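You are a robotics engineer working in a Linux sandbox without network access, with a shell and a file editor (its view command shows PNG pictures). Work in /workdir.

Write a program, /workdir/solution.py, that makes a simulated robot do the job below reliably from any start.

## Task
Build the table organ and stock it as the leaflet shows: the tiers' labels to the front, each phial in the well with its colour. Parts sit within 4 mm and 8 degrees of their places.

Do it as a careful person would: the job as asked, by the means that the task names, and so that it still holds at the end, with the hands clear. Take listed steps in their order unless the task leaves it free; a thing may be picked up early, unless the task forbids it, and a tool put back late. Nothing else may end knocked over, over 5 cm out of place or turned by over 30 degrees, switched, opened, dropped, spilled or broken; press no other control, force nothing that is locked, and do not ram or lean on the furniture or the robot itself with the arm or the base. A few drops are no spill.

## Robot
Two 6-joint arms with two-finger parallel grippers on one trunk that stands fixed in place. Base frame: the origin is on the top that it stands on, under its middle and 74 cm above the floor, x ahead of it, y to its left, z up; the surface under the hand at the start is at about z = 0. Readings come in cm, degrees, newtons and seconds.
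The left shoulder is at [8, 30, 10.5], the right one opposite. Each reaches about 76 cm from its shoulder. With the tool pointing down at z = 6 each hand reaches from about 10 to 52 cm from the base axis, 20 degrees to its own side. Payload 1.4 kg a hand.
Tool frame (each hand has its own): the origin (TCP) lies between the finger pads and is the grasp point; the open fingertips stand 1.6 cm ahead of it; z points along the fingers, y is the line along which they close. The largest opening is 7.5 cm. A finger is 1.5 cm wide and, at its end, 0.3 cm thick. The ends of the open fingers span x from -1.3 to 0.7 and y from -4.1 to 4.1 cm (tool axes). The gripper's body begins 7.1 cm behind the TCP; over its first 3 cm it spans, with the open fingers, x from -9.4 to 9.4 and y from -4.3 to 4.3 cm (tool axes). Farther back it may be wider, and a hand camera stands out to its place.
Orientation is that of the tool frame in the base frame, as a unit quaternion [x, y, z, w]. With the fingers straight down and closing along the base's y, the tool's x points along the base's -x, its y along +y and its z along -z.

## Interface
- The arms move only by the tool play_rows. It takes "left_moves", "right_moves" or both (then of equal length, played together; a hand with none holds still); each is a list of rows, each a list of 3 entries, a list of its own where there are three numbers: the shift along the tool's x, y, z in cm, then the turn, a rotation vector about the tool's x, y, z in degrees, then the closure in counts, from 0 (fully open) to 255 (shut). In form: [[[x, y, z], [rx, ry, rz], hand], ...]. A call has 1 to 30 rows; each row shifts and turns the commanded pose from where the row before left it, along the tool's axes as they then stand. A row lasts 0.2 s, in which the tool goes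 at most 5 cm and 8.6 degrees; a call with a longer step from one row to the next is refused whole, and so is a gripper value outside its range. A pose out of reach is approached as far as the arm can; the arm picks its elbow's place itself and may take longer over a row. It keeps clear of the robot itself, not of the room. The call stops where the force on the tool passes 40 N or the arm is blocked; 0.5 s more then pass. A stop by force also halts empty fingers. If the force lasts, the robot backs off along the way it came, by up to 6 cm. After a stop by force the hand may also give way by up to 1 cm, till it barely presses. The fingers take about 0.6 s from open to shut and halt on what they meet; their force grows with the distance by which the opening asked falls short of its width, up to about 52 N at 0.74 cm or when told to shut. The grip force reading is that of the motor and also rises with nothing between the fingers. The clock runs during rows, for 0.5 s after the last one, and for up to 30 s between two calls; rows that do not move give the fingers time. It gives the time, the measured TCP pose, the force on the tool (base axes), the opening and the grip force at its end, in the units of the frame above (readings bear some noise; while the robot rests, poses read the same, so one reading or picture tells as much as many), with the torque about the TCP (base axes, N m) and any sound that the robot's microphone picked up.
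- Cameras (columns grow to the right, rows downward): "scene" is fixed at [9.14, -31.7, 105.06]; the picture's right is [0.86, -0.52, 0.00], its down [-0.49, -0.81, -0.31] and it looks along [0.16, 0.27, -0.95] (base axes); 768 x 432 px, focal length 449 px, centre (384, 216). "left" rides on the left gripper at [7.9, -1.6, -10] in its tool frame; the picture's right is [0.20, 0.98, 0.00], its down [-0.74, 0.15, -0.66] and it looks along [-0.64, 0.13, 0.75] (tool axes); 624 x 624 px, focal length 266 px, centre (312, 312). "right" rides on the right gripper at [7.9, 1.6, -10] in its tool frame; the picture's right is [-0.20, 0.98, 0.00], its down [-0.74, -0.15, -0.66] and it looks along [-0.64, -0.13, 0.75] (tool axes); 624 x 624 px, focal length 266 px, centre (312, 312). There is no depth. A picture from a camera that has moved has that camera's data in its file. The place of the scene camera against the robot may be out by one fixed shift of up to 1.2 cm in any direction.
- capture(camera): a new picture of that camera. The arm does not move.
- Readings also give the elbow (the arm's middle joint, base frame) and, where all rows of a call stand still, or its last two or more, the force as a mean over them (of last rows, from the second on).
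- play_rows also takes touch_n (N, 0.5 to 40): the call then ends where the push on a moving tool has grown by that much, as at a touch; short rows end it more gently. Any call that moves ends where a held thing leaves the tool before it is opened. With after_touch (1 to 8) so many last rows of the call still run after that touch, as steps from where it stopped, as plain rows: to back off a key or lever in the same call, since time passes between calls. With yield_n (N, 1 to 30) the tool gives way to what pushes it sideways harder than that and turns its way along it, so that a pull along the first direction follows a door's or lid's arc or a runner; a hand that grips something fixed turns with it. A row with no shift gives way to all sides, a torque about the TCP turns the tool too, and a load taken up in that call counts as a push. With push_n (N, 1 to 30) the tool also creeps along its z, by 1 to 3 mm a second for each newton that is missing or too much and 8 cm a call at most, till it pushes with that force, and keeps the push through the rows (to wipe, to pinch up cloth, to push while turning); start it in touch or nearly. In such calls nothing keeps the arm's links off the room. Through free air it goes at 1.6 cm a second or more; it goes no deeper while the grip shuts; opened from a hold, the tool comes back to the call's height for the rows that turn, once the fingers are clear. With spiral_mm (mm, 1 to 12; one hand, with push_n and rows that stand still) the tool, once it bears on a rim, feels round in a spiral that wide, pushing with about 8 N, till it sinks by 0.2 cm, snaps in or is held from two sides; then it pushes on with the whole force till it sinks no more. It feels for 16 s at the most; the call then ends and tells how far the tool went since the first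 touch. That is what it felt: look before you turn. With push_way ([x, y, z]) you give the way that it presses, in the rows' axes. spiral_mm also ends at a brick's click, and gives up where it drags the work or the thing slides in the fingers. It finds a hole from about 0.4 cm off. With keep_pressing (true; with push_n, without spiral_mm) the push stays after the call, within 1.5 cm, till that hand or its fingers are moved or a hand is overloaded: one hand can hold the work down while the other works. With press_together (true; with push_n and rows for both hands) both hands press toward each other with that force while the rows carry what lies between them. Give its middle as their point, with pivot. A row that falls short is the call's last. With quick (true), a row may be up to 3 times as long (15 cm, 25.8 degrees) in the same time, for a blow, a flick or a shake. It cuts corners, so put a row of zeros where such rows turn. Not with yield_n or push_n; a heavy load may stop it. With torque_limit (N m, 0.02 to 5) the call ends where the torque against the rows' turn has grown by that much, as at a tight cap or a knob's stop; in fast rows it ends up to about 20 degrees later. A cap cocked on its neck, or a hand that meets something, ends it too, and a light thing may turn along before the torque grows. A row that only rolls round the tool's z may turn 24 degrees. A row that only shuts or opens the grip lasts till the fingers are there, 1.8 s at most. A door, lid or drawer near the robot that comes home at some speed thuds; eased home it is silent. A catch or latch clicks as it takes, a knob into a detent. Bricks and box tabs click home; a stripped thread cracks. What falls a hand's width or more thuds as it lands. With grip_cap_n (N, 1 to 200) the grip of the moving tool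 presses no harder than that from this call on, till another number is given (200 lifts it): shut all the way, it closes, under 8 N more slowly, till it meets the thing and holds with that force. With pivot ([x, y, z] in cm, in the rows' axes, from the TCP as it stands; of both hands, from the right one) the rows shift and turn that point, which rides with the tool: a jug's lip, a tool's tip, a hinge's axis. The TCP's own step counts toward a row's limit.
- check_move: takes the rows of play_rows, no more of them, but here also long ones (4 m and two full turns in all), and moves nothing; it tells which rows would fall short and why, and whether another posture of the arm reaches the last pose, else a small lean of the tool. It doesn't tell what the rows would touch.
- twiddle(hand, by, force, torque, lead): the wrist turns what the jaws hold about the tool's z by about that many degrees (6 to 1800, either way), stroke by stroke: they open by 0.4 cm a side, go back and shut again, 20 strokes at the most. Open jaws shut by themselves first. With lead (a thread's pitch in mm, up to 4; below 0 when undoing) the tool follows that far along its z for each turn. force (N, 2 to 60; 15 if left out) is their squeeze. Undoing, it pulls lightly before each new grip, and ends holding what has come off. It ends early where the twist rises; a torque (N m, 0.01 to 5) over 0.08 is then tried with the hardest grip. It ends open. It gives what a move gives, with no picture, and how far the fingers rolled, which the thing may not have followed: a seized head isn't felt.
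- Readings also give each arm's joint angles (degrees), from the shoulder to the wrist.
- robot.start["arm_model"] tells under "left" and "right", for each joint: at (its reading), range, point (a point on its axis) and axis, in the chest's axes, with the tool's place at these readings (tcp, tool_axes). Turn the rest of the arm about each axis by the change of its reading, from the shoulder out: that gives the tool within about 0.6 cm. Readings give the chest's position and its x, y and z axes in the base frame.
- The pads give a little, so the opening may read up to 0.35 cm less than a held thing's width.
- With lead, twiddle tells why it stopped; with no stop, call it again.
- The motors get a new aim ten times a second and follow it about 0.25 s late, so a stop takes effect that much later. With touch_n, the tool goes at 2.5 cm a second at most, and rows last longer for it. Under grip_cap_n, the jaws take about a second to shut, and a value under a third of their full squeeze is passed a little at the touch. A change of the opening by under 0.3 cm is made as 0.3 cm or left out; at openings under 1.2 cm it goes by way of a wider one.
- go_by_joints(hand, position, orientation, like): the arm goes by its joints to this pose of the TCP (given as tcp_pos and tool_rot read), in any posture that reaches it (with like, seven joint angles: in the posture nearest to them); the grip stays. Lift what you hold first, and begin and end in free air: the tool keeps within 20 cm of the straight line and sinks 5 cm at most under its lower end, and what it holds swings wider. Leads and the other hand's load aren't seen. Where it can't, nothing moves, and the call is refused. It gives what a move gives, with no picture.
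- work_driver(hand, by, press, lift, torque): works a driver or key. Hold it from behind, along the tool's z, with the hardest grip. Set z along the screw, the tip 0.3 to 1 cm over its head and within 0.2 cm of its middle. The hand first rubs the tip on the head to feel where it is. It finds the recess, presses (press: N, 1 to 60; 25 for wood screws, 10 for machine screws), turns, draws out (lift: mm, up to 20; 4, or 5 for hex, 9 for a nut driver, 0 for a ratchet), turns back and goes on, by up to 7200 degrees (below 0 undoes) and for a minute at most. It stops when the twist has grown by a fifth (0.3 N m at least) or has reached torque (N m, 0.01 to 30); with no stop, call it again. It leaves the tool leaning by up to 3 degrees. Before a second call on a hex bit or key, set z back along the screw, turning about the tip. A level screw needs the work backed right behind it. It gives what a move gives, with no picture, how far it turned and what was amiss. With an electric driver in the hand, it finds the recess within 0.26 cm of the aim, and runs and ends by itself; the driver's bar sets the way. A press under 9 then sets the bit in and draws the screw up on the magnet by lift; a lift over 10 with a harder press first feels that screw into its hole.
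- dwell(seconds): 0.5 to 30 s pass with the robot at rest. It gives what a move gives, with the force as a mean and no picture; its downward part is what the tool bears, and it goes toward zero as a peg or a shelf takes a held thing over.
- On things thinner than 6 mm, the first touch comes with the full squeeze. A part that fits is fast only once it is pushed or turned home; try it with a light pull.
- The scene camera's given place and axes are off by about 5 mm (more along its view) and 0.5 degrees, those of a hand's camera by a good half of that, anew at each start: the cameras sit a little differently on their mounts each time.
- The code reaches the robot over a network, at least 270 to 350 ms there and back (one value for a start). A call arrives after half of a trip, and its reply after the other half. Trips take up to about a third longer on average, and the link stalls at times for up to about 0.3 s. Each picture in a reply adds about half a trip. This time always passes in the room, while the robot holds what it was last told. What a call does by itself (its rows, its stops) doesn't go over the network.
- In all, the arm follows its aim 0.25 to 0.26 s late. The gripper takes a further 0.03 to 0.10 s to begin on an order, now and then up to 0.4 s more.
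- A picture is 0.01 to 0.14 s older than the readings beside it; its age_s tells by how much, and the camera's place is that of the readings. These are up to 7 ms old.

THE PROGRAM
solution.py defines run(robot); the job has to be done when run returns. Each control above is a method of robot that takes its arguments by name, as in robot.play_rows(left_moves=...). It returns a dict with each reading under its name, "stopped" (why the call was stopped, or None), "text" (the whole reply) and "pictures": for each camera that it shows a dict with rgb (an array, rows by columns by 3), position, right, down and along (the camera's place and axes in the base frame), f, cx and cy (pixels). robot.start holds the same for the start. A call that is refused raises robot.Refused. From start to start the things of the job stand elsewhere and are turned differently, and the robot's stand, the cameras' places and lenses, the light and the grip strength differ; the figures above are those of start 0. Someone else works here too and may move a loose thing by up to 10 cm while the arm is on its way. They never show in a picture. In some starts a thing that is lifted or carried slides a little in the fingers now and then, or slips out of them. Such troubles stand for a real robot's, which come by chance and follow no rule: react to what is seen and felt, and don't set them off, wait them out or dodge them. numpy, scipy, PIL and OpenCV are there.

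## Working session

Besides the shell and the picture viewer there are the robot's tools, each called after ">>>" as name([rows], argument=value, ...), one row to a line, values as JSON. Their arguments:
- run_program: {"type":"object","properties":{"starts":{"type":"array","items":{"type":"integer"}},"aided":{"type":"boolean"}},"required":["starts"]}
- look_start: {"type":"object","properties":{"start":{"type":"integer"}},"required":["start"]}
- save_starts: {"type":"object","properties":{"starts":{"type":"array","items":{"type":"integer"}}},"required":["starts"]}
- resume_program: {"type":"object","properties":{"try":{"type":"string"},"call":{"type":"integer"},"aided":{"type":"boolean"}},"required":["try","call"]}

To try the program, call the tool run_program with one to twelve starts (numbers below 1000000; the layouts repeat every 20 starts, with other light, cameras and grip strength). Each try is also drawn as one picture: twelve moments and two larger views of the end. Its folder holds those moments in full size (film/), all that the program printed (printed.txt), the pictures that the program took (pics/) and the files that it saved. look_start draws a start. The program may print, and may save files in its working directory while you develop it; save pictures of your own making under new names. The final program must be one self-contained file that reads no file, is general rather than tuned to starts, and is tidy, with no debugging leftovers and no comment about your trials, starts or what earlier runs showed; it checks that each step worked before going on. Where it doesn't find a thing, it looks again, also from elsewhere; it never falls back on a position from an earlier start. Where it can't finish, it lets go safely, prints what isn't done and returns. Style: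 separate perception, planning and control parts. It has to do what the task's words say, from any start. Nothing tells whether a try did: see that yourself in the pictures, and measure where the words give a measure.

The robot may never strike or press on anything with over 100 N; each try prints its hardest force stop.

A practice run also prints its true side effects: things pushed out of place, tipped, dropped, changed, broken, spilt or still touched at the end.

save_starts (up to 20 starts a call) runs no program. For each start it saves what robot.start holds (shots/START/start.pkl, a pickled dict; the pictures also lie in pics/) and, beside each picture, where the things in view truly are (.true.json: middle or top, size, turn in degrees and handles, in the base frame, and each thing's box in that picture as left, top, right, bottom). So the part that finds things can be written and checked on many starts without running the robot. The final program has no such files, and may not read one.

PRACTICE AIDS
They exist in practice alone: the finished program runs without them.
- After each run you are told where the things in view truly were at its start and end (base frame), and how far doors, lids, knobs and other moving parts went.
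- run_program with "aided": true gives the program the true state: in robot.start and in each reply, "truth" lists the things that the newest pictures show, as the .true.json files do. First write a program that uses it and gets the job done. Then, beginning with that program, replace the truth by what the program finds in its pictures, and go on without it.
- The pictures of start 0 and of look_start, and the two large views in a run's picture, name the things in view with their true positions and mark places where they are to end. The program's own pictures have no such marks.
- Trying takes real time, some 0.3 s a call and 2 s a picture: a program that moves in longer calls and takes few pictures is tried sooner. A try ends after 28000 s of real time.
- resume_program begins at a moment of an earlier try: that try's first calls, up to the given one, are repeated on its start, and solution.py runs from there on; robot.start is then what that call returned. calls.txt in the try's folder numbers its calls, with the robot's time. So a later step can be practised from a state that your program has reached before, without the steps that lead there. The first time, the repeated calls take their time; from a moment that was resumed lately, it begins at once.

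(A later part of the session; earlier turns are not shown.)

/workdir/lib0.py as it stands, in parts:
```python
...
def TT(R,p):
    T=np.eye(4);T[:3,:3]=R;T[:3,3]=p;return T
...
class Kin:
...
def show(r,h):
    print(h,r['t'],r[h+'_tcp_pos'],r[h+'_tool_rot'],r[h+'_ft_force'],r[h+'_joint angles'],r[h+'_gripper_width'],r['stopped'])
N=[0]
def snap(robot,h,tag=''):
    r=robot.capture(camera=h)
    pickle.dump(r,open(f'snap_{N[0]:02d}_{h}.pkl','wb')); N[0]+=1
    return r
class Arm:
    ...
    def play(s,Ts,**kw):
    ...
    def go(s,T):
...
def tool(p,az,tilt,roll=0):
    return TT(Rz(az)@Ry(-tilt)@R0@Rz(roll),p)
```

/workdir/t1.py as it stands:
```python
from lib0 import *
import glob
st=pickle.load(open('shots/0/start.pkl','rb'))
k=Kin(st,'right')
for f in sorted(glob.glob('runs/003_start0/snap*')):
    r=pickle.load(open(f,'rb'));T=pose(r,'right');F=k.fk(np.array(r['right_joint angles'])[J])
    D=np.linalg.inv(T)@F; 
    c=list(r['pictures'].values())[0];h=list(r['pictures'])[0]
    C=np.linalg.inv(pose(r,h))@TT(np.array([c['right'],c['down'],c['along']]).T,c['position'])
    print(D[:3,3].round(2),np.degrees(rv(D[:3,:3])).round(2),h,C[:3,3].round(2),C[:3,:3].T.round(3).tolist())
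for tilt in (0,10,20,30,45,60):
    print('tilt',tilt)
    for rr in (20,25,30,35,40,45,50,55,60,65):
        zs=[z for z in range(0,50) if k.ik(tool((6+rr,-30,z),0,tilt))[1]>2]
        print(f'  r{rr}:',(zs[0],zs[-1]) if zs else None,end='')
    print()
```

```bash
cd /workdir; python3 -c "
import pickle
r=pickle.load(open('runs/003_start0/snap_01_r.pkl','rb'))
print(r.keys()); print(r['text']); print({k:v for k,v in r['pictures']['right'].items() if k!='rgb'})
"
sed -i 's/^for f in sorted(glob.glob.*/for f in []:/' t1.py; python3 t1.py
python3 -c "
from lib0 import *
for s in range(4):
  r=pickle.load(open(f'shots/{s}/start.pkl','rb'))
  for h in ('left','right'):
    c=r['pictures'][h]
    C=np.linalg.inv(Kin(r,h).T)@TT(np.array([c['right'],c['down'],c['along']]).T,c['position'])
    print(h,C[:3,3].round(2),C[:3,:3].T.round(4).tolist())
"
```

```text
dict_keys(['stopped', 'text', 'taken', 'truth', 'pictures'])
taken
{'position': array([ 33.22, -16.32,  26.69]), 'right': array([0.1697, 0.9805, 0.0998]), 'down': array([ 0.3165, -0.1501,  0.9367]), 'along': array([ 0.9334, -0.1273, -0.3357]), 'f': 266.4, 'cx': 312.0, 'cy': 312.0, 'age_s': 0.122}
tilt 0
  r20: (0, 17)  r25: (0, 17)  r30: (0, 16)  r35: (0, 13)  r40: (0, 10)  r45: (0, 4)  r50: None  r55: None  r60: None  r65: None
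tilt 10
  r20: (0, 20)  r25: (0, 20)  r30: (0, 20)  r35: (0, 19)  r40: (0, 16)  r45: (0, 12)  r50: (0, 4)  r55: None  r60: None  r65: None
tilt 20
  r20: (0, 24)  r25: (0, 25)  r30: (0, 25)  r35: (0, 24)  r40: (0, 22)  r45: (0, 19)  r50: (0, 13)  r55: (0, 2)  r60: None  r65: None
tilt 30
  r20: (0, 28)  r25: (0, 29)  r30: (0, 30)  r35: (0, 29)  r40: (0, 27)  r45: (0, 25)  r50: (0, 20)  r55: (0, 13)  r60: (0, 1)  r65: None
tilt 45
  r20: (0, 35)  r25: (0, 36)  r30: (0, 37)  r35: (0, 36)  r40: (0, 35)  r45: (0, 33)  r50: (0, 29)  r55: (0, 24)  r60: (0, 17)  r65: (0, 6)
tilt 60
  r20: (5, 43)  r25: (3, 44)  r30: (0, 44)  r35: (0, 44)  r40: (0, 42)  r45: (0, 40)  r50: (0, 37)  r55: (0, 33)  r60: (0, 28)  r65: (0, 21)
left [  7.78  -1.58 -10.01] [[0.2023, 0.9793, 0.0018], [-0.7391, 0.1538, -0.6558], [-0.6425, 0.1313, 0.7549]]
right [ 7.86  1.7  -9.91] [[-0.2039, 0.979, 0.0019], [-0.739, -0.1527, -0.6563], [-0.6422, -0.1352, 0.7545]]
left [  7.93  -1.7  -10.  ] [[0.2026, 0.9793, 0.0014], [-0.7384, 0.1537, -0.6567], [-0.6433, 0.1319, 0.7542]]
right [ 7.83  1.58 -9.93] [[-0.2034, 0.9791, 0.0013], [-0.7384, -0.1526, -0.657], [-0.6429, -0.1346, 0.7541]]
left [ 7.81 -1.67 -9.98] [[0.2033, 0.9791, -0.0001], [-0.7389, 0.1534, -0.6561], [-0.6424, 0.1335, 0.7547]]
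right [ 7.8   1.64 -9.94] [[-0.2022, 0.9793, 0.0001], [-0.7391, -0.1526, -0.6562], [-0.6426, -0.1328, 0.7546]]
left [  7.96  -1.63 -10.01] [[0.2026, 0.9793, -0.0004], [-0.7392, 0.1527, -0.656], [-0.6423, 0.1333, 0.7547]]
right [ 7.86  1.58 -9.95] [[-0.203, 0.9792, -0.0004], [-0.739, -0.1535, -0.6562], [-0.6425, -0.133, 0.7547]]
```

```bash
cd /workdir; python3 - <<'E'
s=open('lib0.py').read()
s=s.replace("""def snap(robot,h,tag=''):
    r=robot.capture(camera=h)
    pickle.dump(r,open(f'snap_{N[0]:02d}_{h}.pkl','wb')); N[0]+=1
    return r""","""def snap(a):
    r=a.robot.capture(camera=a.h)
    pickle.dump(dict(h=a.h,pic=r['pictures'][a.h],r={k:v for k,v in a.r.items() if k not in('pictures','truth')},truth=r.get('truth'),cmd=a.cmd),open(f'snap_{N[0]:02d}.pkl','wb')); N[0]+=1
    return r""")
open('lib0.py','w').write(s)
E
cat lib0.py > solution.py; cat >> solution.py <<'E'
def run(robot):
    L,R=Arm(robot,'left'),Arm(robot,'right')
    def v(a,*p):
        if a.go(tool(*p)):
            a.play([a.cmd]);print(N[0],p);snap(a)
    v(L,(36,30,22),0,20)
    v(R,(36,-30,22),0,20)
    v(R,(38,-10,24),25,25)
    v(R,(45,-10,22),25,30)
    v(R,(34,-4,25),70,40)
    v(R,(34,-2,20),80,45)
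    v(R,(27,-3,14),60,40)
    v(R,(34,-9,13),90,10)
    v(R,(36,-16,10),0,0)
    v(R,(30,-12,10),0,0)
    v(R,(44,-16,10),0,10)
    v(R,(34,-14,14),30,0)
    v(R,(34,-24,14),-80,15)
    v(R,(34,-26,11),-80,30)
    v(R,(34,-36,10),-90,0)
    v(R,(36,-30,12),0,0)
    v(R,(34,-27,12),85,20)
    v(R,(34,-22,11),85,35)
    v(R,(30,-35,22),0,20)
    v(L,(42,22,16),-10,20)
    v(L,(30,22,14),-10,25)
    v(L,(48,22,13),-10,30)
    v(L,(40,18,24),-20,25)
    v(L,(42,8,25),-25,30)
    v(L,(32,8,24),-25,20)
    v(L,(34,4,25),-80,25)
    v(L,(25,8,20),-20,25)
    v(L,(34,-4,25),-60,35)
    v(L,(30,25,22),0,20)
    for i in range(10):
        T=L.cmd.copy();T[1,3]+=0.05;L.play([T])
    for i in range(10):
        T=L.cmd.copy();T[1,3]-=0.05;L.play([T])
    for i in range(6):
        T=L.cmd.copy();T[0,3]-=0.1;L.play([T])
    for i in range(6):
        T=L.cmd.copy();T[2,3]-=0.1;L.play([T])
    for g in (64,128,192,255):
        L.g=g;L.play([L.cmd]*4);show(L.r,'left');snap(L)
E
```

```text
(no output)
```

>>> run_program(starts=[4], aided=true)

```text
start 4: the program ran to its end; ended at 149 s after 124 calls; force stops 0; side effects: none; picture: runs/004_start4/film.png
truly, at the start (base frame, cm): stepped organ side middle [34.5, 5.5, 8.7], turned -90.0 degrees; stepped organ side middle [34.5, 10.0, 8.7], turned -90.0 degrees; organ crest board middle [47.7, -18.3, 3.4], turned -90.0 degrees; base note tier middle [34.5, -37.3, 2.1], turned -180.0 degrees; brown capped phial middle [31.2, 22.0, 4.2], turned -90.0 degrees; blue capped phial middle [37.2, 27.1, 4.2], turned 77.0 degrees; red capped phial middle [25.0, 16.0, 4.2], turned -90.0 degrees; heart note tier middle [34.5, -45.1, 2.1], turned -180.0 degrees; pink capped phial middle [35.9, 15.8,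 4.2], turned 79.0 degrees; purple capped phial middle [25.0, 28.0, 4.2], turned -90.0 degrees; white capped phial middle [29.9, 14.4, 4.2], turned -120.0 degrees; head note tier middle [34.5, -29.5, 2.1], turned -180.0 degrees; yellow capped phial middle [37.4, 22.0, 4.2], turned -90.0 degrees; orange capped phial middle [25.0, 22.0, 4.2], turned -90.0 degrees; green capped phial middle [31.2, 28.0, 4.2], turned -90.0 degrees; china blotter pot middle [43.1, 14.3, 4.3], turned 160.0 degrees
truly, at the end (base frame, cm): stepped organ side middle [34.5, 5.5, 8.7], turned -90.0 degrees; stepped organ side middle [34.5, 10.0, 8.7], turned -90.0 degrees; organ crest board middle [47.7, -18.3, 3.4], turned -90.0 degrees; base note tier middle [34.5, -37.3, 2.1], turned -180.0 degrees; brown capped phial middle [31.2, 22.0, 4.2], turned -90.0 degrees; blue capped phial middle [37.2, 27.1, 4.2], turned 77.0 degrees; red capped phial middle [25.0, 16.0, 4.2], turned -90.0 degrees; heart note tier middle [34.5, -45.1, 2.1], turned -180.0 degrees; pink capped phial middle [35.9, 15.8, 4.2], turned 79.0 degrees; purple capped phial middle [25.0, 28.0, 4.2], turned -90.0 degrees; white capped phial middle [29.9, 14.4, 4.2], turned -120.0 degrees; head note tier middle [34.5, -29.5, 2.1], turned -180.0 degrees; yellow capped phial middle [37.4, 22.0, 4.2], turned -90.0 degrees; orange capped phial middle [25.0, 22.0, 4.2], turned -90.0 degrees; green capped phial middle [31.2, 28.0, 4.2], turned -90.0 degrees; china blotter pot middle [43.1, 14.3, 4.3], turned 160.0 degrees
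 0.07 -0.04 -0.25] [0.0, -0.2, -0.1] 115.1
  err left [ 0.07 -0.02  0.02] [-0.04 -0.04 -0.23] [0.3, 0.0, -0.8] 116.2
  err left [0.07 0.03 0.02] [-0.04 -0.04 -0.23] [-0.8, -0.1, -0.8] 117.2
  err left [0.07 0.08 0.02] [-0.04 -0.04 -0.23] [-1.6, 0.4, 0.1] 118.2
  err left [0.05 0.04 0.02] [ 0.09 -0.04 -0.13] [0.7, -0.2, -0.5] 119.2
  err left [0.05 0.09 0.02] [ 0.09 -0.04 -0.13] [-0.6, 0.2, -0.3] 120.3
  err left [-0.01  0.17 -0.07] [-0.02  0.08 -0.11] [1.2, -0.3, 0.7] 121.4
  err left [ 0.01  0.14 -0.1 ] [0.02 0.19 0.11] [-0.9, 0.6, -1.1] 122.5
  err left [-0.01  0.03 -0.07] [0.13 0.19 0.09] [-0.4, 0.4, -1.2] 123.7
  err left [ 0.    0.08 -0.07] [0.13 0.19 0.09] [-1.0, 0.3, -1.7] 124.7
  err left [-0.02  0.03 -0.09] [0.13 0.19 0.09] [-0.9, 0.3, -0.7] 125.8
  err left [-0.02  0.07 -0.09] [0.13 0.19 0.09] [-0.6, 0.2, -0.3] 126.8
  err left [ 0.01 -0.   -0.08] [0.13 0.08 0.09] [1.0, 1.8, 1.1] 127.8
  err left [ 0.05  0.02 -0.1 ] [0.13 0.08 0.09] [0.5, 0.0, 0.7] 128.9
  err left [ 0.1   0.03 -0.09] [0.13 0.08 0.09] [0.5, 0.1, 0.7] 129.9
  err left [ 0.1   0.05 -0.01] [0.13 0.08 0.09] [1.5, -0.7, 1.1] 131.0
  err left [ 0.12  0.02 -0.02] [0.13 0.08 0.09] [0.7, -0.5, 0.0] 132.0
  err left [ 0.09  0.01 -0.01] [ 0.13 -0.04  0.09] [1.0, -0.2, -0.9] 133.1
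  err left [-0.01 -0.02 -0.02] [0.13 0.19 0.09] [0.6, 0.3, 2.0] 134.2
  err left [-0.06 -0.04 -0.02] [0.13 0.3  0.09] [0.2, 0.0, 1.4] 135.3
  err left [ 0.   -0.   -0.04] [0.13 0.3  0.09] [-0.3, 0.2, 0.7] 136.3
  err left [-0.05 -0.    0.06] [0.13 0.3  0.09] [1.1, -0.2, 0.7] 137.4
  err left [ 0.01  0.03 -0.04] [ 0.11  0.3  -0.02] [0.4, -0.7, 1.9] 138.4
  err left [-0.08 -0.01 -0.04] [0.13 0.3  0.09] [0.6, -0.1, 0.9] 139.4
  err left [-0.07  0.01 -0.07] [0.02 0.08 0.11] [-0.3, 0.3, 1.4] 141.3
left 141.3 [29.33, 25.01, 21.33] [0.001, 0.985, 0.0, 0.173] [-0.3, 0.3, 1.4] [12.8, -12.2, 0.0, 94.7, 78.0, 94.3, 12.0] 5.61 None
  err left [ 0.03  0.05 -0.01] [-0.    0.08 -0.  ] [0.2, 0.0, -0.3] 143.7
left 143.7 [29.43, 25.05, 21.39] [0.0, 0.985, 0.0, 0.173] [0.2, 0.0, -0.3] [12.7, -12.0, 0.0, 94.4, 78.2, 94.3, 11.9] 3.7 None
  err left [ 0.03  0.06 -0.01] [-0.    0.08 -0.  ] [0.3, -0.1, -0.3] 146.0
left 146.0 [29.43, 25.06, 21.39] [0.0, 0.985, 0.0, 0.173] [0.3, -0.1, -0.3] [12.7, -12.0, 0.0, 94.4, 78.2, 94.3, 11.9] 1.89 None
  err left [ 0.03  0.06 -0.01] [-0.    0.08 -0.  ] [0.6, -0.7, 0.2] 148.4
left 148.4 [29.43, 25.06, 21.39] [0.0, 0.985, 0.0, 0.173] [0.6, -0.7, 0.2] [12.7, -12.0, 0.0, 94.4, 78.2, 94.3, 11.9] 0.0 None
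```

```bash
cd /workdir; grep -v "^left" runs/004_start4/printed.txt | awk '/^[0-9]/{print prev, " <<", $0} /unreach|!!/{print} {prev=$0}' | cut -c1-170; cat > sv.py <<'E'
import sys,cv2,numpy as np,pickle
# sv.py out scale cols run ids(:crop)...   pictures turned by 180
out,sc,cols,run=sys.argv[1],float(sys.argv[2]),int(sys.argv[3]),sys.argv[4]
ims=[]
for f in sys.argv[5:]:
    crop=None
    if ':' in f: f,c=f.split(':'); crop=list(map(int,c.split(',')))
    i=pickle.load(open(f'{run}/snap_{int(f):02d}.pkl','rb'))['pic']['rgb'][::-1,::-1,::-1]
    if crop: i=i[crop[1]:crop[3],crop[0]:crop[2]]
    i=cv2.resize(i,None,fx=sc,fy=sc,interpolation=cv2.INTER_CUBIC if sc>1 else cv2.INTER_AREA)
    cv2.putText(i,f,(3,18),0,0.7,(0,255,255),2)
    ims.append(i)
h=max(i.shape[0] for i in ims);w=max(i.shape[1] for i in ims)
ims=[cv2.copyMakeBorder(i,0,h-i.shape[0],0,w-i.shape[1],0) for i in ims]
while len(ims)%cols: ims.append(np.zeros_like(ims[0]))
cv2.imwrite('v/'+out+'.png',np.vstack([np.hstack(ims[k:k+cols]) for k in range(0,len(ims),cols)]))
E
python3 sv.py a 1 3 runs/004_start4 $(for i in 1 2 3 4 5 6 7 8 9 10 11 12; do echo $i:0,150,624,624; done); python3 sv.py b 1 3 runs/004_start4 $(for i in 13 14 15 16 17 19 20 21 22 23 24 25; do echo $i:0,150,624,624; done)
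```

```text
  err left [ 0.08 -0.01 -0.09] [-0.02  0.3  -0.11] [1.1, -0.7, -0.4] 2.6  << 0 ((36, 30, 22), 0, 20)
  err right [-0.07 -0.04  0.09] [ 0.09  0.3  -0.13] [1.3, 0.5, 0.9] 5.7  << 1 ((36, -30, 22), 0, 20)
  err right [-0.05  0.1  -0.03] [-0.07  0.25  0.05] [0.4, 1.1, 0.4] 9.7  << 2 ((38, -10, 24), 25, 25)
  err right [-0.1  -0.02  0.1 ] [0.35 0.17 0.06] [-0.8, -0.9, -1.8] 12.6  << 3 ((45, -10, 22), 25, 30)
  err right [ 0.02 -0.11 -0.06] [0.03 0.28 0.18] [1.7, 1.2, 1.1] 16.4  << 4 ((34, -4, 25), 70, 40)
  err right [-0.07 -0.04 -0.05] [0.03 0.21 0.07] [1.2, 1.0, 1.3] 19.2  << 5 ((34, -2, 20), 80, 45)
  err right [ 0.01  0.01 -0.11] [-0.49  0.06 -0.1 ] [0.6, 0.9, 0.2] 22.5  << 6 ((27, -3, 14), 60, 40)
  err right [-0.06 -0.08 -0.04] [0.1  0.18 0.24] [-1.5, -0.7, -0.2] 26.2  << 7 ((34, -9, 13), 90, 10)
  err right [-0.   -0.    0.05] [-0.11 -0.11 -0.46] [-1.6, -0.3, -0.2] 31.5  << 8 ((36, -16, 10), 0, 0)
  err right [ 0.02 -0.2  -0.07] [-0.11  0.34 -0.46] [0.6, 0.5, 0.6] 34.6  << 9 ((30, -12, 10), 0, 0)
  err right [-0.18 -0.28  0.01] [-0.09  0.25  0.24] [-1.7, -0.7, -0.6] 38.0  << 10 ((44, -16, 10), 0, 10)
  err right [ 0.12 -0.06 -0.15] [ 0.22  0.06 -0.02] [1.0, 0.8, 0.0] 41.5  << 11 ((34, -14, 14), 30, 0)
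  err right [ 0.   -0.02 -0.01] [-0.07 -0.09 -0.05] [0.1, -0.7, 0.0] 47.6  << 12 ((34, -24, 14), -80, 15)
  err right [-0.07 -0.05  0.06] [ 0.15  0.   -0.37] [0.6, 0.3, 0.6] 50.6  << 13 ((34, -26, 11), -80, 30)
  err right [ 0.02 -0.11  0.03] [-0.08 -0.08  0.16] [0.2, -0.1, 0.9] 54.2  << 14 ((34, -36, 10), -90, 0)
  err right [-0.02 -0.06 -0.  ] [-0.   -0.    0.23] [-1.7, -0.5, 0.1] 59.4  << 15 ((36, -30, 12), 0, 0)
  err right [-0.   -0.19 -0.16] [-0.05  0.36  0.44] [1.7, 0.2, 0.1] 64.5  << 16 ((34, -27, 12), 85, 20)
  err right [-0.03 -0.2  -0.08] [-0.12  0.52 -0.04] [0.7, -0.9, 0.3] 67.5  << 17 ((34, -22, 11), 85, 35)
  err right [ 0.11 -0.14 -0.04] [ 0.05  0.3  -0.36] [0.1, -0.1, -0.4] 72.8  << 18 ((30, -35, 22), 0, 20)
  err left [0.12 0.02 0.13] [ 0.1  -0.01  0.  ] [-0.8, -0.2, -0.2] 76.2  << 19 ((42, 22, 16), -10, 20)
  err left [0.16 0.02 0.09] [0.18 0.4  0.06] [1.5, -0.6, -0.1] 79.5  << 20 ((30, 22, 14), -10, 25)
  err left [0.06 0.16 0.17] [-0.48  0.14 -0.26] [-1.0, 0.3, -0.7] 83.3  << 21 ((48, 22, 13), -10, 30)
  err left [ 0.11  0.13 -0.18] [ 0.09 -0.01 -0.32] [-0.2, -0.2, -1.4] 86.6  << 22 ((40, 18, 24), -20, 25)
  err left [-0.07  0.01 -0.08] [0.15 0.06 0.07] [-0.7, 1.4, -1.0] 90.1  << 23 ((42, 8, 25), -25, 30)
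  err left [-0.08 -0.04 -0.18] [ 0.3   0.12 -0.08] [1.7, -1.2, 1.0] 93.5  << 24 ((32, 8, 24), -25, 20)
unreachable [34.  4. 25.] [ 40.  23.  46.  91.  74. -37.] -2.717314504023534
  err left [ 0.1   0.08 -0.05] [-0.01  0.26  0.05] [0.6, -0.7, 1.5] 96.5  << 25 ((25, 8, 20), -20, 25)
  err left [ 0.03 -0.17  0.12] [-0.27 -0.11 -0.11] [-1.3, 2.1, -0.7] 100.2  << 26 ((34, -4, 25), -60, 35)
  err left [-0.03 -0.05 -0.12] [ 0.11  0.08 -0.02] [0.7, -0.5, 0.6] 105.2  << 27 ((30, 25, 22), 0, 20)
```

View /workdir/v/a.png

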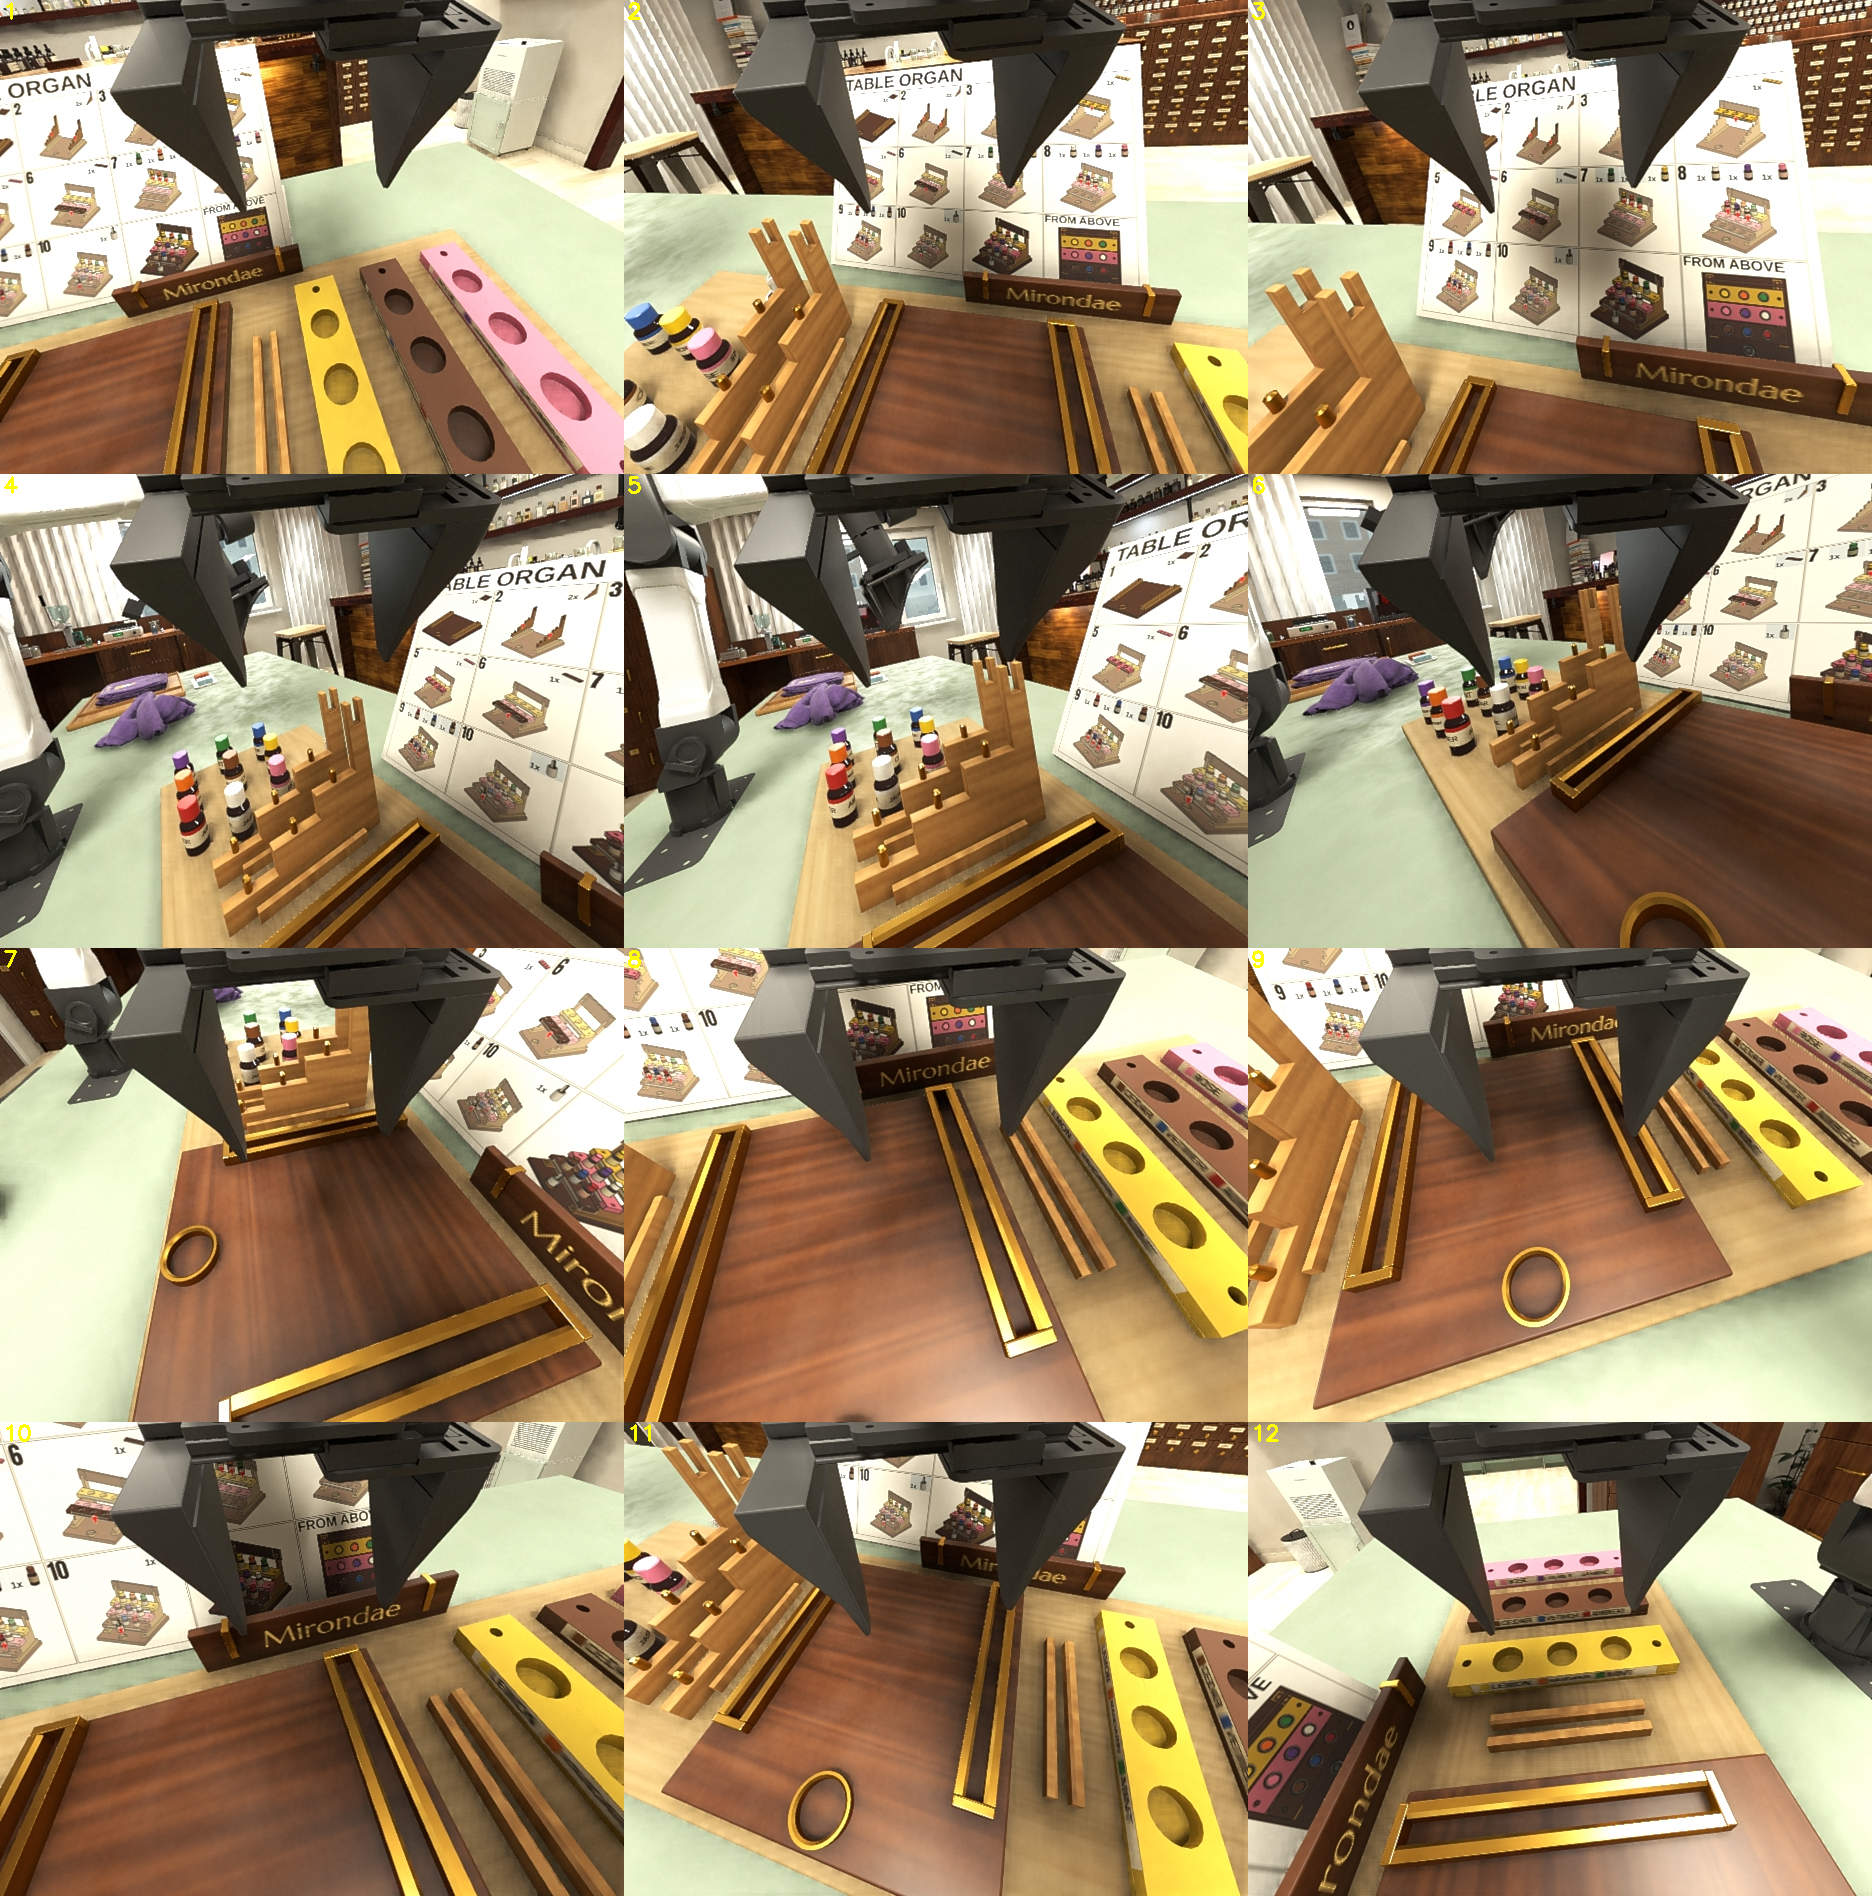

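View /workdir/v/b.png

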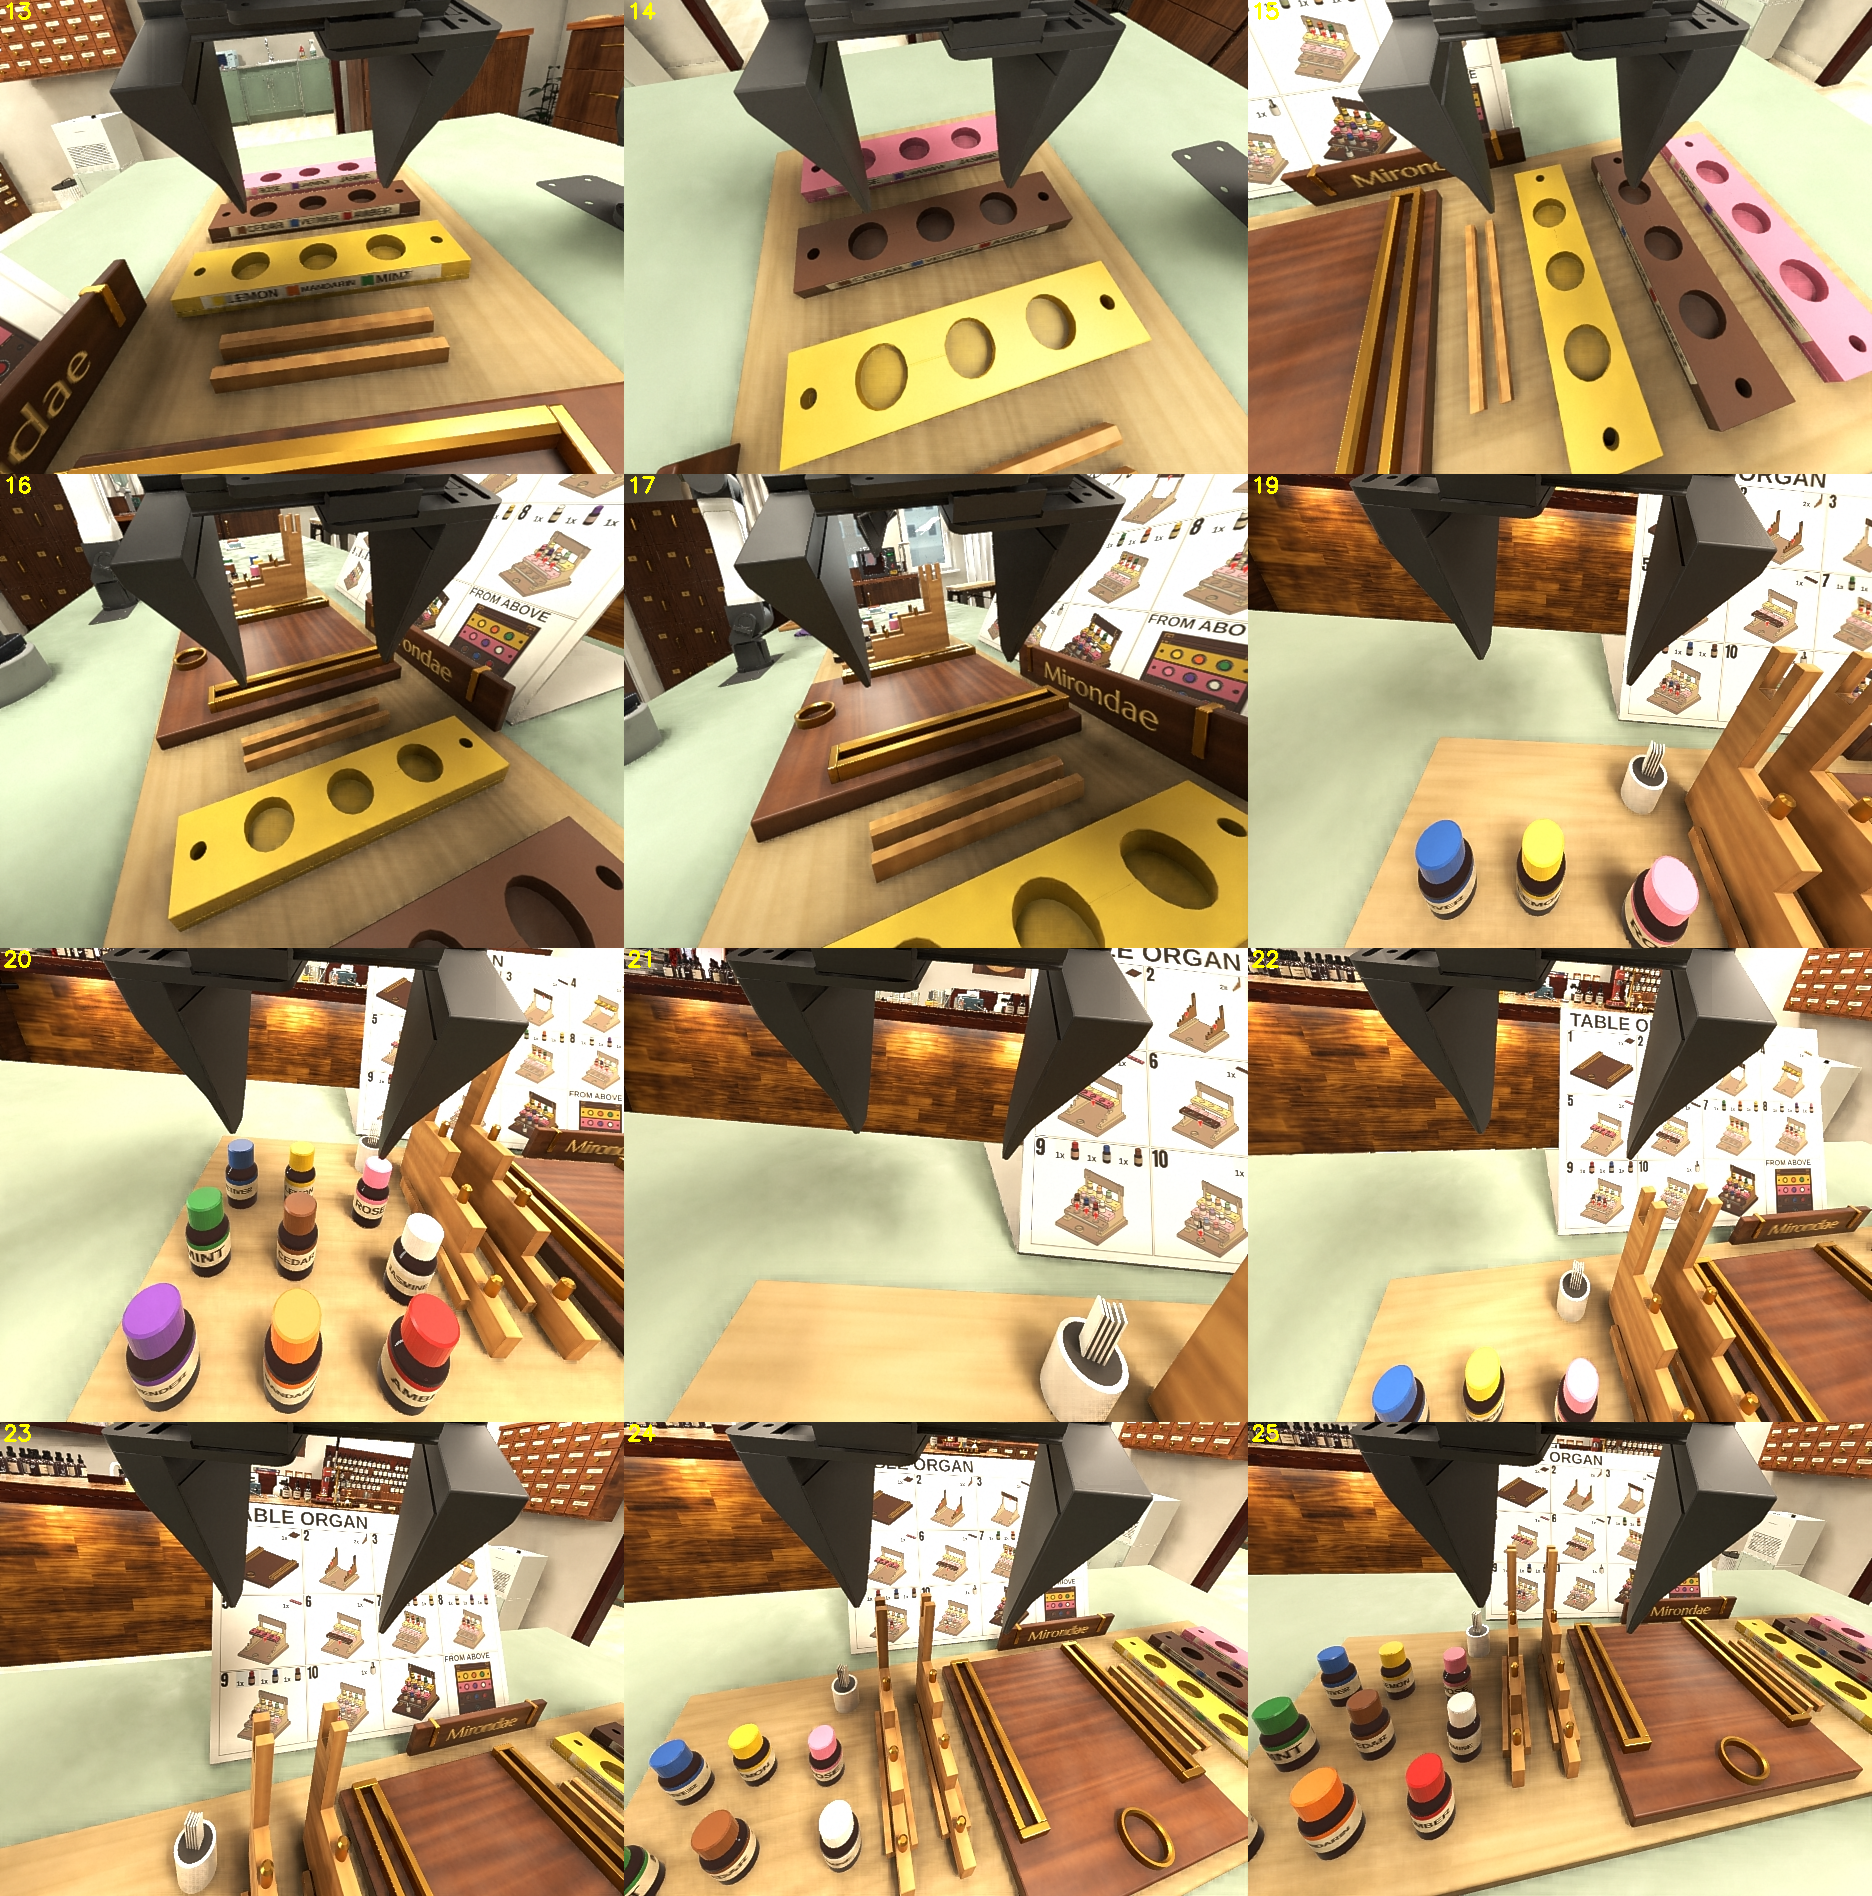

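```bash
cd /workdir; python3 sv.py a 3 2 runs/004_start4 5:200,320,510,624 3:0,380,310,624 17:170,330,480,600 10:170,260,480,460
```

```text
(no output)
```

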